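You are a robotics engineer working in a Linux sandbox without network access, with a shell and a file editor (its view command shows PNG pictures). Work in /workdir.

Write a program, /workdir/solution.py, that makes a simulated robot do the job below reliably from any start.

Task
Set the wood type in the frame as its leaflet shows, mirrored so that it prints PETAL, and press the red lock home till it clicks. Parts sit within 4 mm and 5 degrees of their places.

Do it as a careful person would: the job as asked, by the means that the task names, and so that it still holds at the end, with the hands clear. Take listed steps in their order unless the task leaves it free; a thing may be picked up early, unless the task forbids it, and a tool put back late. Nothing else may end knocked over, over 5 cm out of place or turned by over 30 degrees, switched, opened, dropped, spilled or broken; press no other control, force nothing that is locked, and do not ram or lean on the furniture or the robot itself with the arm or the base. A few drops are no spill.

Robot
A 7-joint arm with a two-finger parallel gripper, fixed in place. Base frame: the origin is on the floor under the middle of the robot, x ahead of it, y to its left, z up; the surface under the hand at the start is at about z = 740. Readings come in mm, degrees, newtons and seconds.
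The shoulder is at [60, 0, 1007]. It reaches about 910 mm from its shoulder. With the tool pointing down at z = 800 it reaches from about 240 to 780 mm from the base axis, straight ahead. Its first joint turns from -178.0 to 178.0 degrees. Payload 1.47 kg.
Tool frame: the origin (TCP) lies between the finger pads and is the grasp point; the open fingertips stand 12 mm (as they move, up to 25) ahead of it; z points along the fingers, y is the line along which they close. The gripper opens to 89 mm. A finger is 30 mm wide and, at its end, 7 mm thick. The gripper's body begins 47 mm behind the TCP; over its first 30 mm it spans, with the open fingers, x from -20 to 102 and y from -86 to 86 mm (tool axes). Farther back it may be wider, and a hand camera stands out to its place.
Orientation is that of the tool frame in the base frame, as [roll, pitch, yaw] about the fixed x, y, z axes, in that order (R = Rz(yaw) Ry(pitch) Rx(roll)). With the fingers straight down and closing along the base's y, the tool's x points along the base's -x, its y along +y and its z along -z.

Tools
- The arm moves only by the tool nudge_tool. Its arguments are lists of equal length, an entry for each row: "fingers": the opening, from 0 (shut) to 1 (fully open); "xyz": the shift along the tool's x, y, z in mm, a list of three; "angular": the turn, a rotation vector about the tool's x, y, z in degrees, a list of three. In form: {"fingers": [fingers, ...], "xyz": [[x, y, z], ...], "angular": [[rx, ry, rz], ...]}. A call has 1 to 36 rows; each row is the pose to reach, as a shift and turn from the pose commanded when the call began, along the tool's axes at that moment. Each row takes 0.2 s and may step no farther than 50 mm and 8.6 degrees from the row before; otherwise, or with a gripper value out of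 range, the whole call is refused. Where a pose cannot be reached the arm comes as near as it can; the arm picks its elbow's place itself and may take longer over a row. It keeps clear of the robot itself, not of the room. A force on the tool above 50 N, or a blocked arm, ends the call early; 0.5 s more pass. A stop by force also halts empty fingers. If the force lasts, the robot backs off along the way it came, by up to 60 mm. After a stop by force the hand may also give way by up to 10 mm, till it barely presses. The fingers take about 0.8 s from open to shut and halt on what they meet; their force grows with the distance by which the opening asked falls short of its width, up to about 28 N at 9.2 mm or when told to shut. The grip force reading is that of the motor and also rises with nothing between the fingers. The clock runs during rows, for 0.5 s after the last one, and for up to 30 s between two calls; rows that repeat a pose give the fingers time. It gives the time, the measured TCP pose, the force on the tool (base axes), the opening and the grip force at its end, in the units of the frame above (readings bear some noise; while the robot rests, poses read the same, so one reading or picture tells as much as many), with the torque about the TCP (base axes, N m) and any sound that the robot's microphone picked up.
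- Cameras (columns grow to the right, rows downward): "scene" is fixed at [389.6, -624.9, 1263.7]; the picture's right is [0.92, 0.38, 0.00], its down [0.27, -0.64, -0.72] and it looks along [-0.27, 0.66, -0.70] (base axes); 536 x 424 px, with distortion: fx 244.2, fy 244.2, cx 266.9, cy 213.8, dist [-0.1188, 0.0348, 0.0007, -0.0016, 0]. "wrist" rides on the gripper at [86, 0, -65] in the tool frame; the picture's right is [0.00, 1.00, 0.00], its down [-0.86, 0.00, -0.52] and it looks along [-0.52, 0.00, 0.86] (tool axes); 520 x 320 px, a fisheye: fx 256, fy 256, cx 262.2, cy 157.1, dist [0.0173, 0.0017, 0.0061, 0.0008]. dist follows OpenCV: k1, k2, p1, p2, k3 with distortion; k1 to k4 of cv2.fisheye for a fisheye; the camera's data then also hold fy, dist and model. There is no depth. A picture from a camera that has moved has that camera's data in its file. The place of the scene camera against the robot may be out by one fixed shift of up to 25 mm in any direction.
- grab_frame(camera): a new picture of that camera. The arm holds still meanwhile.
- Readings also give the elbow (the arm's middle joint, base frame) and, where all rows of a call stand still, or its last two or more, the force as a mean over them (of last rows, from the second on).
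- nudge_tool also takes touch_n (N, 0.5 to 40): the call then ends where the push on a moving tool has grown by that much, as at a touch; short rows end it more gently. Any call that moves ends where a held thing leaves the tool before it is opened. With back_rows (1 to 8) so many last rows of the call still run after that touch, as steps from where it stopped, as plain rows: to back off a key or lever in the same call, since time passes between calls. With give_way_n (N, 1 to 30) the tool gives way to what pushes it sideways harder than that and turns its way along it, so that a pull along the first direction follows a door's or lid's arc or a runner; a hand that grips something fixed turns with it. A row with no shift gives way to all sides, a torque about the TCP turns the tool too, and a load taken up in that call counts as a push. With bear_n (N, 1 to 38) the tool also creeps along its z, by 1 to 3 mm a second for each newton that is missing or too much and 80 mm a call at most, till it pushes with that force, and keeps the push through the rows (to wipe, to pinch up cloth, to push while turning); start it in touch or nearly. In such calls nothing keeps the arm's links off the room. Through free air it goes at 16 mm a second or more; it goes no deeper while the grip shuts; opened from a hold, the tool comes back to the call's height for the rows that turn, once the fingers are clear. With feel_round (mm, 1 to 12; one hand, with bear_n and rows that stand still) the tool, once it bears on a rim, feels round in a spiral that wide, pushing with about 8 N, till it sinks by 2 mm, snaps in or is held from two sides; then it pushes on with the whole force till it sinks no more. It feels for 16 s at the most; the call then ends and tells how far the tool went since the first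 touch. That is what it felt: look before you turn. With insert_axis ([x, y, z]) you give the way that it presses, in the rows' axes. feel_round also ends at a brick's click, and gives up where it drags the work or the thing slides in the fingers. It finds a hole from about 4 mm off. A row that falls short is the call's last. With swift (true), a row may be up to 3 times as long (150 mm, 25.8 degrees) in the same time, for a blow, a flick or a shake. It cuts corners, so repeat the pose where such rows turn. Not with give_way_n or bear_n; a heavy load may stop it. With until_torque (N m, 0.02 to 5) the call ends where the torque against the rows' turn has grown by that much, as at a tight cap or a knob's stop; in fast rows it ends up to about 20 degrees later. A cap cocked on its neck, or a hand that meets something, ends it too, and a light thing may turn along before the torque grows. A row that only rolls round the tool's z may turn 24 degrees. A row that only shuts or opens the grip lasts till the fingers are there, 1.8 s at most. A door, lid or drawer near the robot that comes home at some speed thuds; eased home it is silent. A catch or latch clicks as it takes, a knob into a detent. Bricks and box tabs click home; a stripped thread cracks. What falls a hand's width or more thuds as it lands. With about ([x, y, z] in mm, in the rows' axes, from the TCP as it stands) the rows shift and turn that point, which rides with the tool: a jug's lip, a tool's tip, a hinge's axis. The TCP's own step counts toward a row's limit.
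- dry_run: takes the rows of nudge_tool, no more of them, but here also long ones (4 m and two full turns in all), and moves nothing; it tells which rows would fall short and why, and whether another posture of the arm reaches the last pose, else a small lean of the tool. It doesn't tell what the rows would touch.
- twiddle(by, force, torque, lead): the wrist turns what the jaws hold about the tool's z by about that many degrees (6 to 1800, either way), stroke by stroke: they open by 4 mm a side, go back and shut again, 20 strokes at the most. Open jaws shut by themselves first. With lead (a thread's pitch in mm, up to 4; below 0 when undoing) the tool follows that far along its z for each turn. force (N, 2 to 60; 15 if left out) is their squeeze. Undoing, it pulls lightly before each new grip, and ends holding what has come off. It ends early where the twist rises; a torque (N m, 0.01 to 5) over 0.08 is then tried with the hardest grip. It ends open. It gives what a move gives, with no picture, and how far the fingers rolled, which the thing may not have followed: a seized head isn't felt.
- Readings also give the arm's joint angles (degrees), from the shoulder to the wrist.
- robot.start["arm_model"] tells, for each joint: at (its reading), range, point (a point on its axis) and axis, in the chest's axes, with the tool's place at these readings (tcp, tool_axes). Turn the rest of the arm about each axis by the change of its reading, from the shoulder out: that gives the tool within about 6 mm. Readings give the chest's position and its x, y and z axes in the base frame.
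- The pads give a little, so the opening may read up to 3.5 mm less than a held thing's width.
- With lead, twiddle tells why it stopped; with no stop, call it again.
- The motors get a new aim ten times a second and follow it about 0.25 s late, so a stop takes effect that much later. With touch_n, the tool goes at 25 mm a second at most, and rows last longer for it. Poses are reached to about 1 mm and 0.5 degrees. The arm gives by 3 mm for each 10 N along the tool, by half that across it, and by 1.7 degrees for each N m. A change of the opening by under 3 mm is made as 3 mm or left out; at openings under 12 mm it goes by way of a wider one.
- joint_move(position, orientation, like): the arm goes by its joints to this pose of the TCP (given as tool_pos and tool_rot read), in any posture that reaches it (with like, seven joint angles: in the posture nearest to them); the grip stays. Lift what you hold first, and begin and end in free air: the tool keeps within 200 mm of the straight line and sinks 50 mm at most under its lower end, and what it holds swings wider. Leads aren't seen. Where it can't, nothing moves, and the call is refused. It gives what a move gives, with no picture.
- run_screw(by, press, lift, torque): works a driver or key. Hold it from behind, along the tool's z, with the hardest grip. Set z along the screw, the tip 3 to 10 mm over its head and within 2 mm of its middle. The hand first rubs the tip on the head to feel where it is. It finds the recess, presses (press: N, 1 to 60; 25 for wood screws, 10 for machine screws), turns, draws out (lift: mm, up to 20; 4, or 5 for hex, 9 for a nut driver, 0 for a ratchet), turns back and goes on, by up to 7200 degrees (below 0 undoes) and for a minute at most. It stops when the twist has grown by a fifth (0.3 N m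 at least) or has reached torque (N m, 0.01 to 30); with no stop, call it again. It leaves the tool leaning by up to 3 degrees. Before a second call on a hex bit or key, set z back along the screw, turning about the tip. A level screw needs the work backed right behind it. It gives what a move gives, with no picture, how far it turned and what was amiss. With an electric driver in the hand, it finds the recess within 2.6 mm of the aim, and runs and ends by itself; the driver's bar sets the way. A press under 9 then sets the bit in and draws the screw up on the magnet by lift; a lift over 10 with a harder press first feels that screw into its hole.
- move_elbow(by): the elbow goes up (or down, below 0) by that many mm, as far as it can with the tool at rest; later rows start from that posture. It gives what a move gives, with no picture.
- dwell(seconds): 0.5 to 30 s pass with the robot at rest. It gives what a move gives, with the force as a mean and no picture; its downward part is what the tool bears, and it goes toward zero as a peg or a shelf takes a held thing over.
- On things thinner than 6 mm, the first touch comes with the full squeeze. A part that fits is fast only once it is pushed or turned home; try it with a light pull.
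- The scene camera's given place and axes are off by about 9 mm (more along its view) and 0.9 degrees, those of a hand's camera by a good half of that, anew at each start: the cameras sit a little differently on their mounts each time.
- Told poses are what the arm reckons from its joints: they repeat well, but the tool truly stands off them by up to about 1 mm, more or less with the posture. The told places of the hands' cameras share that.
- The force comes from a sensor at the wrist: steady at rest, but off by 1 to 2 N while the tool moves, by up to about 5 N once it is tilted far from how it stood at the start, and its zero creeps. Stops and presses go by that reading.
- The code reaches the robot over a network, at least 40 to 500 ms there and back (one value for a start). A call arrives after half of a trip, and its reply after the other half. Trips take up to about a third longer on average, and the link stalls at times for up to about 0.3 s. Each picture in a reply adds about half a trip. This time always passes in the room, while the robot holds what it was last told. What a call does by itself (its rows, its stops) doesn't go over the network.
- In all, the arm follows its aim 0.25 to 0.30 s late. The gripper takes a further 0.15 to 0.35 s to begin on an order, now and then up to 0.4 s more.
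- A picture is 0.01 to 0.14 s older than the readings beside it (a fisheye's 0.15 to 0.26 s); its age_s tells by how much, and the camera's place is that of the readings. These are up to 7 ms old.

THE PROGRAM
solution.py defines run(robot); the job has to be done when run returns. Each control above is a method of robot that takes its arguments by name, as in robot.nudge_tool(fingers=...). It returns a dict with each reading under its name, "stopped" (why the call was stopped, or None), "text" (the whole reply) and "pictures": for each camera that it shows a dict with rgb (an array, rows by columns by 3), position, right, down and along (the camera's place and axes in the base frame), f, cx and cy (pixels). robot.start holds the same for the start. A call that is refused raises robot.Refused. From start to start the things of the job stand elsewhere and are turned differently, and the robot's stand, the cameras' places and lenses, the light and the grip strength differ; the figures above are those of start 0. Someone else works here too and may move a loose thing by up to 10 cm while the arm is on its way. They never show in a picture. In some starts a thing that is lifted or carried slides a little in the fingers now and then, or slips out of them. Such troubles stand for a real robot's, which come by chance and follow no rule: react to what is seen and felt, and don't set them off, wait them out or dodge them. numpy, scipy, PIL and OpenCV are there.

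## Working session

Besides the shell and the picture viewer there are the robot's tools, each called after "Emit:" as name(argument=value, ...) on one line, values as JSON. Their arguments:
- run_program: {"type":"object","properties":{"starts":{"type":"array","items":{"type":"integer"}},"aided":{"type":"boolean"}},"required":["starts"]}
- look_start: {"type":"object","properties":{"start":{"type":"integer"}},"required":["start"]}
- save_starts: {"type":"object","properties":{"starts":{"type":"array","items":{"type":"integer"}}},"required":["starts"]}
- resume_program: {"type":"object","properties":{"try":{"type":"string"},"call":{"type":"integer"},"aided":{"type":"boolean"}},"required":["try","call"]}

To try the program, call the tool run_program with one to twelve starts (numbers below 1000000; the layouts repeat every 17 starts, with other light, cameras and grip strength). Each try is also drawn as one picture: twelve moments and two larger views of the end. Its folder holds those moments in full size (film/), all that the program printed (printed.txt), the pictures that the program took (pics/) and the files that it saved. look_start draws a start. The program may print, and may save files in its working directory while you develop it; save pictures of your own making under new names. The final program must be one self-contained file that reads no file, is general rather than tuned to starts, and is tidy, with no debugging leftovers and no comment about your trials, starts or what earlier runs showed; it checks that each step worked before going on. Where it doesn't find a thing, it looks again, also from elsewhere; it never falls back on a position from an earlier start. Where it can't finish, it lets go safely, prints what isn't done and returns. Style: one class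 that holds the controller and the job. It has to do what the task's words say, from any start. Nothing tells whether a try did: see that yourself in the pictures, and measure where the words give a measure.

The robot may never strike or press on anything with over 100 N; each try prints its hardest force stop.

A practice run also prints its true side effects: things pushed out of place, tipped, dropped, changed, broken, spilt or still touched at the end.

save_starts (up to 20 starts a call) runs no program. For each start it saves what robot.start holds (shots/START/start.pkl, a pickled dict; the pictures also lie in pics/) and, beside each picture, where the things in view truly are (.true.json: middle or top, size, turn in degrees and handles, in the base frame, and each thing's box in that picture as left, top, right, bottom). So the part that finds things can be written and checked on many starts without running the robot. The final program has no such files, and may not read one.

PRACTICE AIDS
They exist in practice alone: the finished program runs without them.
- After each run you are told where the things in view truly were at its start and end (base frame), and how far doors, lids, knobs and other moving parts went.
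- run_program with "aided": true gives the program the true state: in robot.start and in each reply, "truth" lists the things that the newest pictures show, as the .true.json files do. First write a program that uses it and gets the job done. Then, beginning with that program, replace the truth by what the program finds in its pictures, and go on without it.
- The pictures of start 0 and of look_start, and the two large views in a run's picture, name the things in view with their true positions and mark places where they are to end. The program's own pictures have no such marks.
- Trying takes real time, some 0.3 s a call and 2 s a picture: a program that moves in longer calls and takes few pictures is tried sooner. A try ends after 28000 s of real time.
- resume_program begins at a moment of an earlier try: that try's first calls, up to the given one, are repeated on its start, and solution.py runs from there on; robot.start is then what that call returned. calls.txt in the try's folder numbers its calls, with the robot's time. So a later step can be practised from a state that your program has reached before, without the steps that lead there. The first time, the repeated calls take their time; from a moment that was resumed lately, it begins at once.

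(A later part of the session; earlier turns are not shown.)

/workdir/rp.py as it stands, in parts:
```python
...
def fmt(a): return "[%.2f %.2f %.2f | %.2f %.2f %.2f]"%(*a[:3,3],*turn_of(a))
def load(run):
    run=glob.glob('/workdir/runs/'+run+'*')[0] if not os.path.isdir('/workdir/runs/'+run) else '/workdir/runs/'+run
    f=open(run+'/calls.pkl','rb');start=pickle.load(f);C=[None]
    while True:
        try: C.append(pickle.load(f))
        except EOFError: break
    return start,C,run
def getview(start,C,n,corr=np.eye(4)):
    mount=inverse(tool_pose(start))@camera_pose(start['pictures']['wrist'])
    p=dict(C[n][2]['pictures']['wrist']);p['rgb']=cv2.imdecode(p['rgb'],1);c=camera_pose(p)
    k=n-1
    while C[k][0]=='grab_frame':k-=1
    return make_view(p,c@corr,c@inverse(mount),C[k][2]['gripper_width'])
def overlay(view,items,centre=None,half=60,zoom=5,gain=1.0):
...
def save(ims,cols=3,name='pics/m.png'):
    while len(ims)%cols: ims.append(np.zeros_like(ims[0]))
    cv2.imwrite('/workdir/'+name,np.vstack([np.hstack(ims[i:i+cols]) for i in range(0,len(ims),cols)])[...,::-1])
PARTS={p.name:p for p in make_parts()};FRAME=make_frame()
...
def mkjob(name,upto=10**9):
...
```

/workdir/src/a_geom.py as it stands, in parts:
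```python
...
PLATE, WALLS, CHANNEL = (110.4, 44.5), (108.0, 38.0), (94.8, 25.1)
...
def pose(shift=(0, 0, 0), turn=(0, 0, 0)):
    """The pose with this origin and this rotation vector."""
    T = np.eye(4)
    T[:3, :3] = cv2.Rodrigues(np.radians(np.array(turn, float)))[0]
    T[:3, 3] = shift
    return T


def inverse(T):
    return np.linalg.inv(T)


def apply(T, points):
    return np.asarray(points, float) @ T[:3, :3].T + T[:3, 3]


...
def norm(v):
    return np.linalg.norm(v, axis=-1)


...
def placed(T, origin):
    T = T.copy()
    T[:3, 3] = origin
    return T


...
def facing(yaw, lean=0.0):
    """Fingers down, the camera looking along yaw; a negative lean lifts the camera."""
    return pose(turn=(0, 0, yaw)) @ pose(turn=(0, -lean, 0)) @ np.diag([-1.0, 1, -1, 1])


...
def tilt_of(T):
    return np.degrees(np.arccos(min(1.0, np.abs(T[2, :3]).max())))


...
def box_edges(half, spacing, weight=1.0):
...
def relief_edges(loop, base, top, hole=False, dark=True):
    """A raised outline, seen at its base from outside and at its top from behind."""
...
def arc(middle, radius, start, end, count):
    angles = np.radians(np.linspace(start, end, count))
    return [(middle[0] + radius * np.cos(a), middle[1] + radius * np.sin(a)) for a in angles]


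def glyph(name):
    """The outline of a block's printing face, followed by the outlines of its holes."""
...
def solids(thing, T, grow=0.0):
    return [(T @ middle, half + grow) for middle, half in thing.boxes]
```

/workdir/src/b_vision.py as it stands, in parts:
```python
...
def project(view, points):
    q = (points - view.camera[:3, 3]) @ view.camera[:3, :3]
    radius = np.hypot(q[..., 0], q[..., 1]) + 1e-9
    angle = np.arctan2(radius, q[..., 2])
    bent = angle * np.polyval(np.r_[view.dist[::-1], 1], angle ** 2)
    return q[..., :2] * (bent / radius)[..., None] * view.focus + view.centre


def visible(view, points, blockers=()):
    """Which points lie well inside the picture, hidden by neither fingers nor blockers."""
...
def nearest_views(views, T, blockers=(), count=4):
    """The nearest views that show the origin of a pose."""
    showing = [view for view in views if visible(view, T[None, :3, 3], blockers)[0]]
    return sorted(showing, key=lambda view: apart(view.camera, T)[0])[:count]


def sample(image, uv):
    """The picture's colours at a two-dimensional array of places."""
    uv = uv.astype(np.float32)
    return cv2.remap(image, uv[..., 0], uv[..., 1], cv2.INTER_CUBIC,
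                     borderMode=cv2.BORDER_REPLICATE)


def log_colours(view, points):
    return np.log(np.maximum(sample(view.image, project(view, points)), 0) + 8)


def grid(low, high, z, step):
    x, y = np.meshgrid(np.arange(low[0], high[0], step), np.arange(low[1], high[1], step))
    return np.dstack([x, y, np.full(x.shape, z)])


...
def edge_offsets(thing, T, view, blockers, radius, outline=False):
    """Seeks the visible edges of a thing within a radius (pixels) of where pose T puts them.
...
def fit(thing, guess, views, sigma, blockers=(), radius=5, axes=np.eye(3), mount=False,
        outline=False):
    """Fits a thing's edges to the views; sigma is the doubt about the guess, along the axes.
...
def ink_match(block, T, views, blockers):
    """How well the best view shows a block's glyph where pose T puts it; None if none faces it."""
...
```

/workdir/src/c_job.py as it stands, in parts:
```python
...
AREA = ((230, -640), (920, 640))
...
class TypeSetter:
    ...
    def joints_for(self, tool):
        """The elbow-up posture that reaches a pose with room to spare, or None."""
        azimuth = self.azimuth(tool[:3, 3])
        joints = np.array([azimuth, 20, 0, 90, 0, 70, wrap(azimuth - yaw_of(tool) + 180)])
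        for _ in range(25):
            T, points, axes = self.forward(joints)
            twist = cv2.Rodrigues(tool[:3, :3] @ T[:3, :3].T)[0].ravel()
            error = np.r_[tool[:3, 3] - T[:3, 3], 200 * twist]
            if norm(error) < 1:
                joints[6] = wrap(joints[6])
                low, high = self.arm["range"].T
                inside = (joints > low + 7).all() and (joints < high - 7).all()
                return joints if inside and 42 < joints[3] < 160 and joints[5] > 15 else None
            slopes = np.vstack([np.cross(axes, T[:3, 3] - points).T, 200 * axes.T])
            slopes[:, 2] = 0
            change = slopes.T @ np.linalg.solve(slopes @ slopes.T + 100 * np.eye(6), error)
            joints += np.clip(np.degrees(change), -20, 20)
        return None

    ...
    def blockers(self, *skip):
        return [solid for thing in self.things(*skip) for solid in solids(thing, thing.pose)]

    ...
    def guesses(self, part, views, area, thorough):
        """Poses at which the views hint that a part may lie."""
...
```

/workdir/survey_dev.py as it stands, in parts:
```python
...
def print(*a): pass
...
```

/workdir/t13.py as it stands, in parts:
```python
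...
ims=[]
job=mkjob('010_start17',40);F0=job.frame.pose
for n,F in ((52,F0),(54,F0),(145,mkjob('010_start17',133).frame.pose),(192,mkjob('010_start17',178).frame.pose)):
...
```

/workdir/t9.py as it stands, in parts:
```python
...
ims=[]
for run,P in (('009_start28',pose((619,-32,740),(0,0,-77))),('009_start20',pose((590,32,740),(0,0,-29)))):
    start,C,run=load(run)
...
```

View /workdir/pics/m.png

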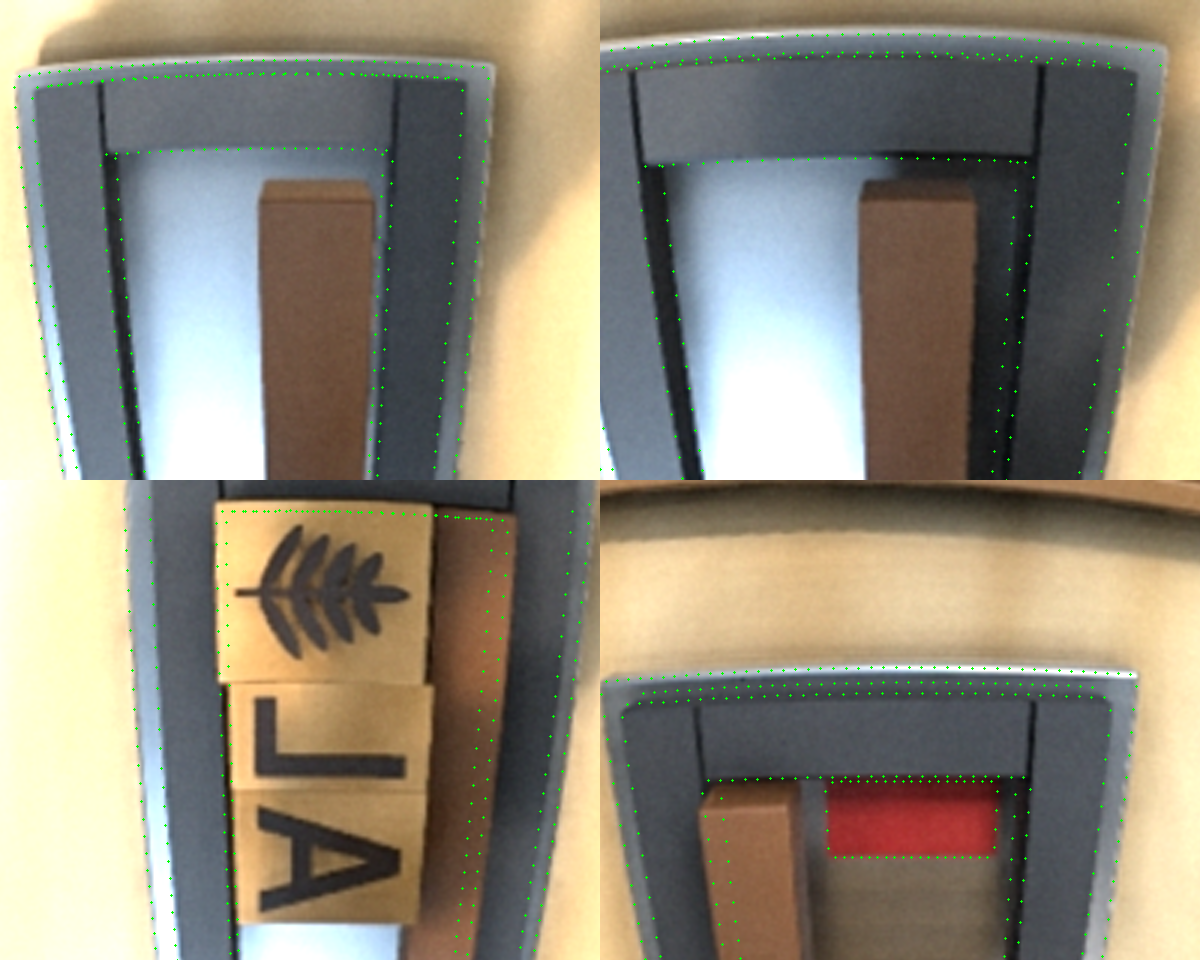

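```bash
cd /workdir && cat > t17.py <<'E'
from rp import *
rows={'x':[], 'y':[]}
for name in ('010_start17','010_start22','009_start18','009_start20','009_start21','009_start23','009_start25','009_start26'):
    job=mkjob(name,45);C=job.C;F=job.frame.pose
    if F is None: continue
    for n in range(2,min(len(C),135)):
        if C[n][0]!='grab_frame': continue
        v=job.V(n)[0];eye=apply(inverse(F),v.camera[:3,3])
        if eye[2]>200: continue
        for ax,lo,hi,ref,across in ((0,88,120,108,np.arange(-22,0,1.)),(1,18,50,38,None)):
            for sg in (-1,1):
                if ax==1: across=np.clip(eye[0],-70,70)+np.arange(-15,15,1.)
                t=np.arange(lo,hi,0.05);A,T=np.meshgrid(across,t,indexing='ij')
                p=np.dstack([sg*T,A,np.full(A.shape,18.1)]) if ax==0 else np.dstack([A,sg*T,np.full(A.shape,18.1)])
                p=apply(F,p)
                if visible(v,p[::7,::80]).mean()<.9: continue
                prof=log_colours(v,p).mean(0)
                g=norm(cv2.GaussianBlur(prof[None],(0,0),3)[0][8:]-cv2.GaussianBlur(prof[None],(0,0),3)[0][:-8])
                tan=(sg*eye[ax]-ref)/(eye[2]-18.1)
                if abs(tan)<1 : rows['xy'[ax]].append((tan,np.pad(g,4),np.exp(prof)))
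ims=[]
for k,lo in (('x',88),('y',18)):
    im=np.zeros((500,640,3),np.uint8);im2=im.copy()
    for tan,g,prof in rows[k]:
        r=int((tan+1)*250);im[max(r-3,0):r+3]=np.clip(np.sqrt(g)*300,0,255)[None,:,None];im2[max(r-3,0):r+3]=np.clip(prof*1.3,0,255)[None]
    for i in (im,im2):
        for x in range(lo,lo+32,2):
            cv2.line(i,((x-lo)*20,245),((x-lo)*20,255),(255,0,0),1);cv2.putText(i,str(x),((x-lo)*20-10,12),0,.35,(255,255,0))
        edges=((PLATE[0],9.5),(108,18.1),(108,10),(94.7,18.1),(94.9,10)) if k=='x' else ((PLATE[1],9.5),(38,18.1),(38,10),(26.1,18.1),(25.1,10))
        for x0,z in edges:
            for tan in np.arange(-1,1,.05): cv2.circle(i,(int((x0+(18.1-z)*tan-lo)*20),int((tan+1)*250)),1,(0,255,0),-1)
    ims+=[im,im2];print(len(rows[k]))
save(ims,2)
E
python3 t17.py
```

```text
72
156
```

View /workdir/pics/m.png

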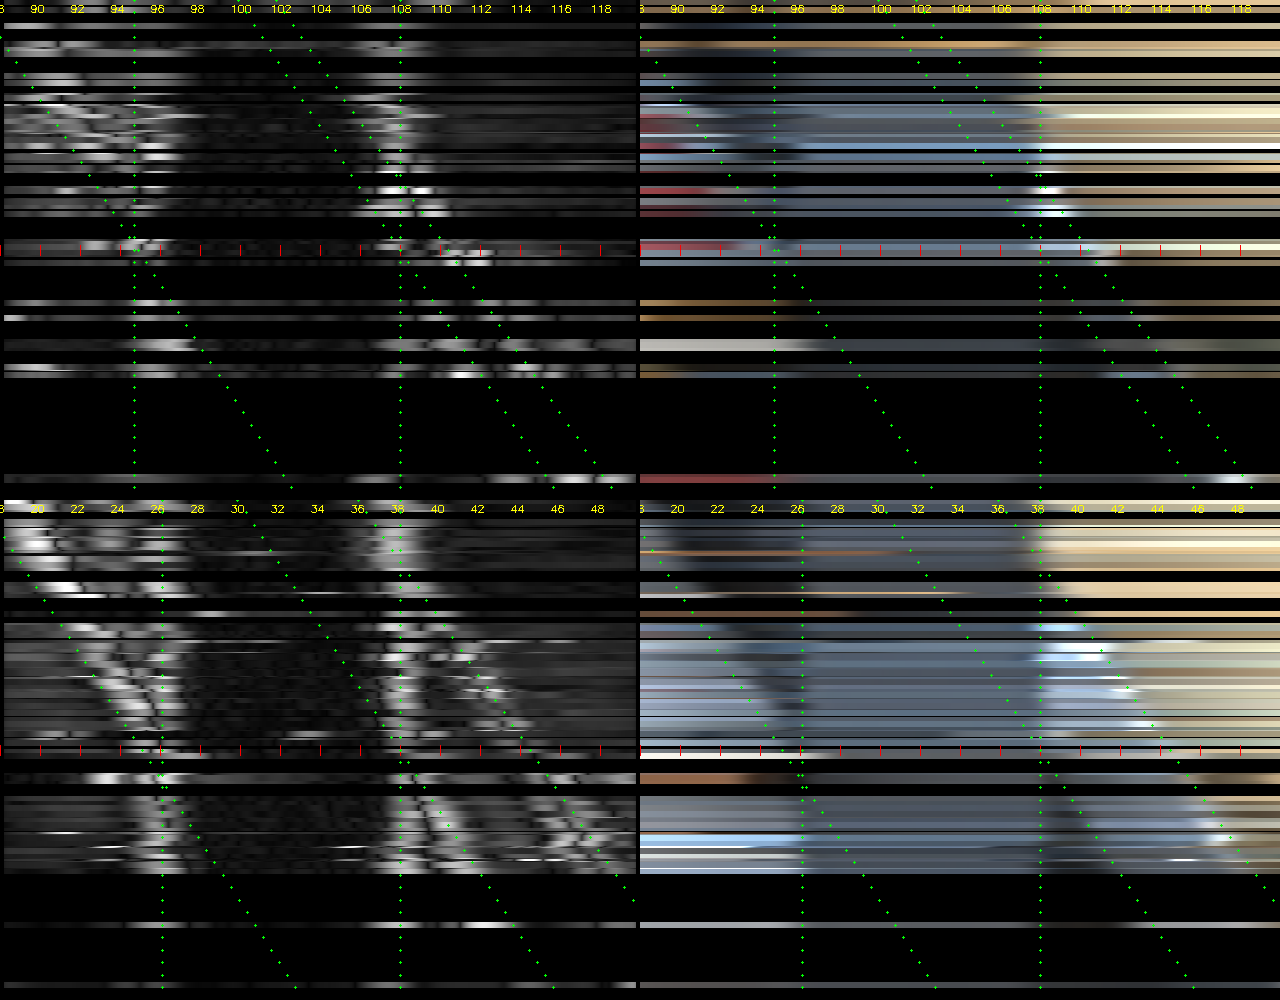

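```bash
cd /workdir && cat > t13.py <<'E'
from rp import *
import rp
job=mkjob('010_start22',442);L=job.P['lock']
def model(h,bh,br,sh=.15,size=(18,34)):
    half=np.array([*size,h])/2
    L.half=half;L.boxes=[(np.eye(4),half)]
    L.edges=np.vstack([box_edges(half-sh,3.0),relief_edges(arc((0,0),br,0,330,12),half[2],half[2]+bh,dark=False)])
sets=[((406,408,411),pose((410.8,-84.3,751.1),(0,0,70.9)),[]),((385,387,389,392,395),pose((412.8,-85.6,748.7),(97.7,45.4,-96.7)),[]),
 ((440,442),pose((512.5,39.1,762),(0,0,128.5)),job.blockers(L)),((455,457,471,473),pose((512.5,39.1,761),(0,0,128.5)),job.blockers(L))]
sets=[([n for n in ns if job.C[n][0]=='grab_frame'],T,b) for ns,T,b in sets]
for h,bh,br,sh in ((22,1.2,5.2,.15),(22,.6,5.2,.15),(22,.1,5.2,.15),(22,.4,5.0,.15),(22,.4,5.0,.4),(22,.4,5.0,0),(21.4,.6,5,.15),(21,1,5,.15)):
    model(h,bh,br,sh);out=[]
    for ns,T,b in sets:
        r=fit(L,T,job.V(*ns),(3,3,3,8,8,8),b,4);out.append('%.2f z%.1f t%.1f'%(r.share,r.pose[2,3],tilt_of(r.pose)))
    print(h,bh,br,sh,out)
model(22,.4,5.0);ims=[]
for ns,T,b in sets:
    r=fit(L,T,job.V(*ns),(3,3,.5,.1,.1,8),b,4)
    for v in job.V(*ns)[-2:]: ims.append(overlay(v,[(L,r.pose,(0,255,0))],T[:3,3],38,4,1.5))
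save(ims,4)
E
python3 t13.py
```

```text
22 1.2 5.2 0.15 ['0.75 z751.4 t0.3', '0.79 z748.7 t0.8', '0.65 z762.9 t1.6', '0.75 z761.4 t0.6']
22 0.6 5.2 0.15 ['0.69 z751.5 t0.4', '0.82 z748.7 t0.8', '0.59 z763.0 t1.6', '0.73 z761.8 t0.8']
22 0.1 5.2 0.15 ['0.67 z751.4 t0.4', '0.78 z748.7 t0.7', '0.57 z763.1 t1.8', '0.64 z762.0 t2.0']
22 0.4 5.0 0.15 ['0.69 z751.4 t0.5', '0.79 z748.7 t0.7', '0.56 z763.1 t1.8', '0.66 z761.7 t0.8']
22 0.4 5.0 0.4 ['0.71 z751.7 t1.5', '0.72 z748.9 t1.0', '0.47 z763.7 t1.6', '0.67 z762.0 t2.9']
22 0.4 5.0 0 ['0.58 z751.5 t0.3', '0.76 z748.5 t0.6', '0.64 z762.8 t1.3', '0.74 z762.2 t4.8']
21.4 0.6 5 0.15 ['0.69 z751.5 t1.3', '0.79 z748.7 t0.6', '0.57 z763.4 t1.8', '0.70 z762.0 t1.3']
21 1 5 0.15 ['0.71 z751.6 t1.7', '0.75 z748.7 t1.0', '0.60 z763.5 t1.9', '0.78 z762.1 t0.9']
```

View /workdir/pics/m.png

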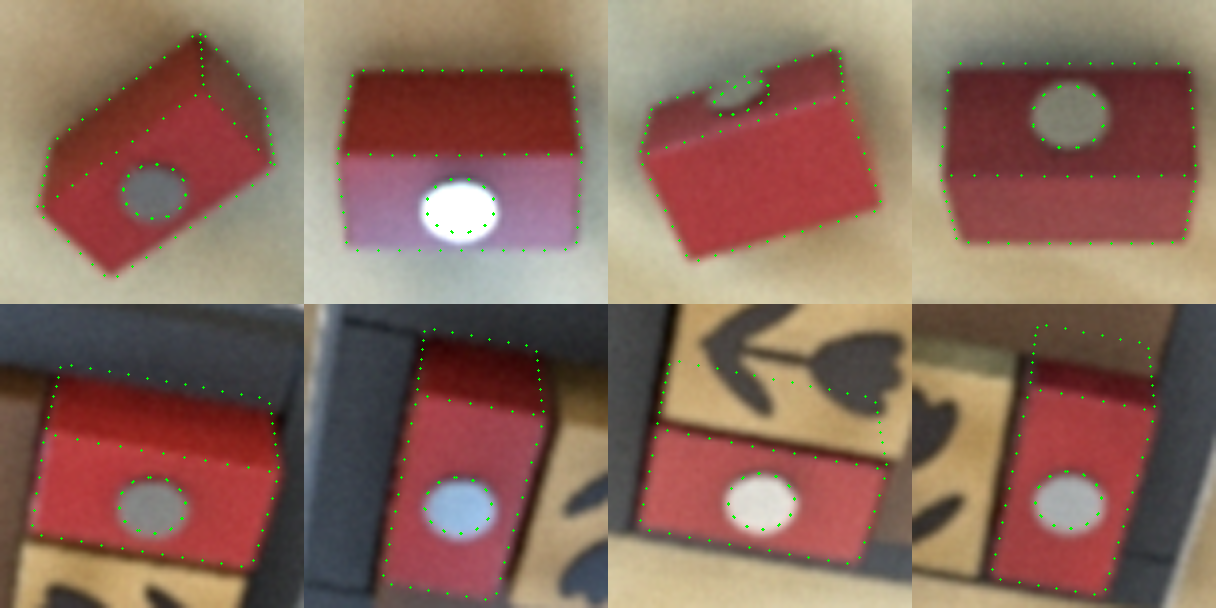

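```bash
cd /workdir && cat > t13.py <<'E'
from rp import *
job=mkjob('010_start22',442);L=job.P['lock']
def model(w,d,h,bh,br):
    half=np.array([w,d,h])/2
    L.half=half;L.boxes=[(np.eye(4),half)]
    L.edges=np.vstack([box_edges(half,3.0),relief_edges(arc((0,0),br,0,330,12),half[2],half[2]+bh,dark=False)])
sets=[((406,408,411),pose((410.8,-84.3,751.1),(0,0,70.9)),[]),((385,387,389,392,395),pose((412.8,-85.6,748.7),(97.7,45.4,-96.7)),[]),((365,367,369,371),pose((505.6,-479.7,748.9),(-115.0,23.1,114.5)),[]),
 ((440,442),pose((512.5,39.1,762),(0,0,128.5)),job.blockers(L)),((455,457,471,473),pose((512.5,39.1,761),(0,0,128.5)),job.blockers(L))]
sets=[(job.V(*[n for n in ns if job.C[n][0]=='grab_frame']),T,b) for ns,T,b in sets]
def score(p,show=False):
    model(*p);tot=0;out=[]
    for vs,T,b in sets:
        r=fit(L,T,vs,(3,3,3,8,8,8),b,4);out.append('%.2f z%.1f t%.1f'%(r.share,r.pose[2,3],tilt_of(r.pose)))
        e=[edge_offsets(L,r.pose,v,b,2) for v in vs];off=np.concatenate([x[2] for x in e]);w=np.concatenate([x[3] for x in e]);c=np.concatenate([x[4] for x in e])
        tot+=(w*c*np.exp(-(off/.6)**2)).sum()/w.sum()
    if show:print(np.round(p,2),round(tot,3),out)
    return tot
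p=np.array([17.7,33.7,21.2,1.,5.3]);best=score(p,True)
for step in (.4,.2,.2):
    for i in range(5):
        for sg in (-1,1):
            while True:
                q=p.copy();q[i]+=sg*step;s=score(q)
                if s<=best:break
                p,best=q,s
    score(p,True)
score([17.7,33.7,21.7,1.2,5.2],True)
E
python3 t13.py
```

```text
[17.7 33.7 21.2  1.   5.3] 2.63 ['0.74 z751.5 t0.9', '0.80 z748.7 t1.0', '0.77 z748.8 t0.4', '0.67 z763.2 t1.9', '0.74 z761.7 t0.9']
[18.5 33.7 21.6  1.4  5.3] 2.873 ['0.63 z751.5 t0.3', '0.77 z748.4 t0.7', '0.78 z748.6 t0.3', '0.82 z762.8 t0.6', '0.82 z761.4 t3.4']
[18.7 33.7 21.6  1.6  5.3] 2.879 ['0.62 z751.4 t0.1', '0.74 z748.3 t0.6', '0.78 z748.5 t0.3', '0.83 z762.8 t1.1', '0.83 z761.3 t4.1']
[18.7 33.7 21.2  1.6  5.3] 2.91 ['0.64 z751.4 t0.8', '0.79 z748.3 t0.6', '0.76 z748.6 t0.5', '0.84 z762.9 t1.1', '0.82 z761.5 t4.1']
[17.7 33.7 21.7  1.2  5.2] 2.706 ['0.73 z751.4 t0.3', '0.79 z748.7 t0.8', '0.83 z748.8 t0.2', '0.64 z763.0 t1.6', '0.73 z761.4 t0.9']
```

```bash
cd /workdir && sed -i 's/42 < joints\[3\] < 160/42 < joints[3] < 172/' src/c_job.py && cat > t13.py <<'E'
from rp import *
job=mkjob('010_start22',63)
for z in (780,800,830,900):
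    print(z,[ (x,None if (q:=job.joints_for(placed(facing(90),(x,0,z)))) is None else q[[1,3,5]].round().tolist()) for x in (220,240,270,300,340,380)])
print(job.s['arm_model'])
ns=[n for n in range(64) if n and job.C[n][0]=='grab_frame' and not 23<n<40]
views=job.V(*ns);E_=job.P['E'];E_.pose=None
for g in job.guesses(E_,views,AREA,False):
    vs=nearest_views(views,g,solids(job.leaflet,job.leaflet.pose));r=fit(E_,g,vs,(5,5,5,12,12,12),job.blockers(E_),6)
    print(fmt(g),fmt(r.pose),round(r.share,2),round(r.found),ink_match(E_,r.pose,vs,[]))
E
python3 t13.py
```

```text
780 [(220, None), (240, None), (270, None), (300, None), (340, [-12.0, 167.0, 25.0]), (380, [-5.0, 160.0, 25.0])]
800 [(220, None), (240, None), (270, None), (300, None), (340, [-17.0, 167.0, 31.0]), (380, [-9.0, 159.0, 30.0])]
830 [(220, None), (240, None), (270, None), (300, None), (340, [-24.0, 165.0, 39.0]), (380, [-15.0, 158.0, 37.0])]
900 [(220, None), (240, None), (270, [-55.0, 169.0, 66.0]), (300, [-45.0, 165.0, 60.0]), (340, [-34.0, 159.0, 55.0]), (380, [-25.0, 152.0, 52.0])]
{'at': [79.74, -57.09, -44.54, 121.13, -37.28, 103.33, -138.3], 'range': [[-175.0, 175.0], [-116.0, 118.0], [-175.0, 175.0], [-3.0, 181.0], [-175.0, 175.0], [-95.0, 178.0], [-175.0, 175.0]], 'point': [[60.0, 0.0, 0.0], [60.0, 0.0, 0.0], [16.2, -242.1, 159.2], [56.0, -228.6, 190.6], [325.6, -51.8, 329.8], [325.6, -51.8, 329.8], [382.5, -1.3, 232.9]], 'axis': [[0.0, 0.0, 1.0], [-0.984, 0.1782, 0.0], [-0.1496, -0.8261, 0.5433], [-0.6334, 0.502, 0.5889], [0.7272, 0.6462, 0.2313], [-0.6642, 0.7476, -0.0005], [0.0009, 0.0002, -1.0]], 'slides': [False, False, False, False, False, False, False], 'tcp': [382.6, -1.3, 83.1], 'tool_axes': [[-1.0, 0.0014, -0.0009], [0.0014, 1.0, 0.0002], [0.0009, 0.0002, -1.0]]}
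[486.58 -213.11 753.55 | 0.00 0.00 -15.00] [488.75 -213.68 757.43 | -1.23 -0.21 -17.57] 0.51 324 0.8942956328392029
[490.28 -215.49 760.55 | 0.00 0.00 -15.00] [488.96 -213.55 757.63 | -0.65 -0.27 -17.79] 0.51 322 0.8873563408851624
[485.14 -212.29 753.55 | 0.00 0.00 -15.00] [488.12 -213.82 757.19 | -1.51 1.23 -18.06] 0.51 334 0.9009958505630493
[489.87 -213.24 760.55 | 0.00 0.00 -15.00] [489.47 -213.86 757.56 | -0.80 -1.31 -19.55] 0.5 279 0.8452755808830261
[490.53 -215.40 753.55 | 0.00 0.00 -15.00] [488.93 -214.12 756.98 | -1.53 0.25 -18.16] 0.48 313 0.8157230615615845
[489.21 -210.01 760.55 | 0.00 0.00 -15.00] [489.46 -213.77 757.62 | -0.64 -1.19 -19.22] 0.51 290 0.8503550291061401
```

```bash
cd /workdir && cat > t13.py <<'E'
from rp import *
ims=[]
for name,n,nm in (('010_start22',248,'E'),('010_start17',162,'E'),('010_start22',117,'fern'),('010_start22',310,'tulip')):
    job=mkjob(name,n);fits=pickle.load(open('runs/'+name+'/fits.pkl','rb'))
    f=[f for f in fits if f[0]==n][-1];v=job.V(n)[0];P=PARTS[nm];T=f[2]
    g=grid((-19,-20),(19,20),12.45,.1)[::-1];im=np.clip(sample(v.image,project(v,apply(T,g)))*1.3,0,255).astype(np.uint8).copy()
    for loop in glyph(nm): cv2.polylines(im,[np.int32([(x*10+190,199-y*10) for x,y in loop])],True,(0,255,0))
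    cv2.rectangle(im,(int(190-P.half[0]*10),29),(int(190+P.half[0]*10),369),(255,0,0));ims.append(im)
save(ims,4)
E
python3 t13.py
```

```text
(no output)
```

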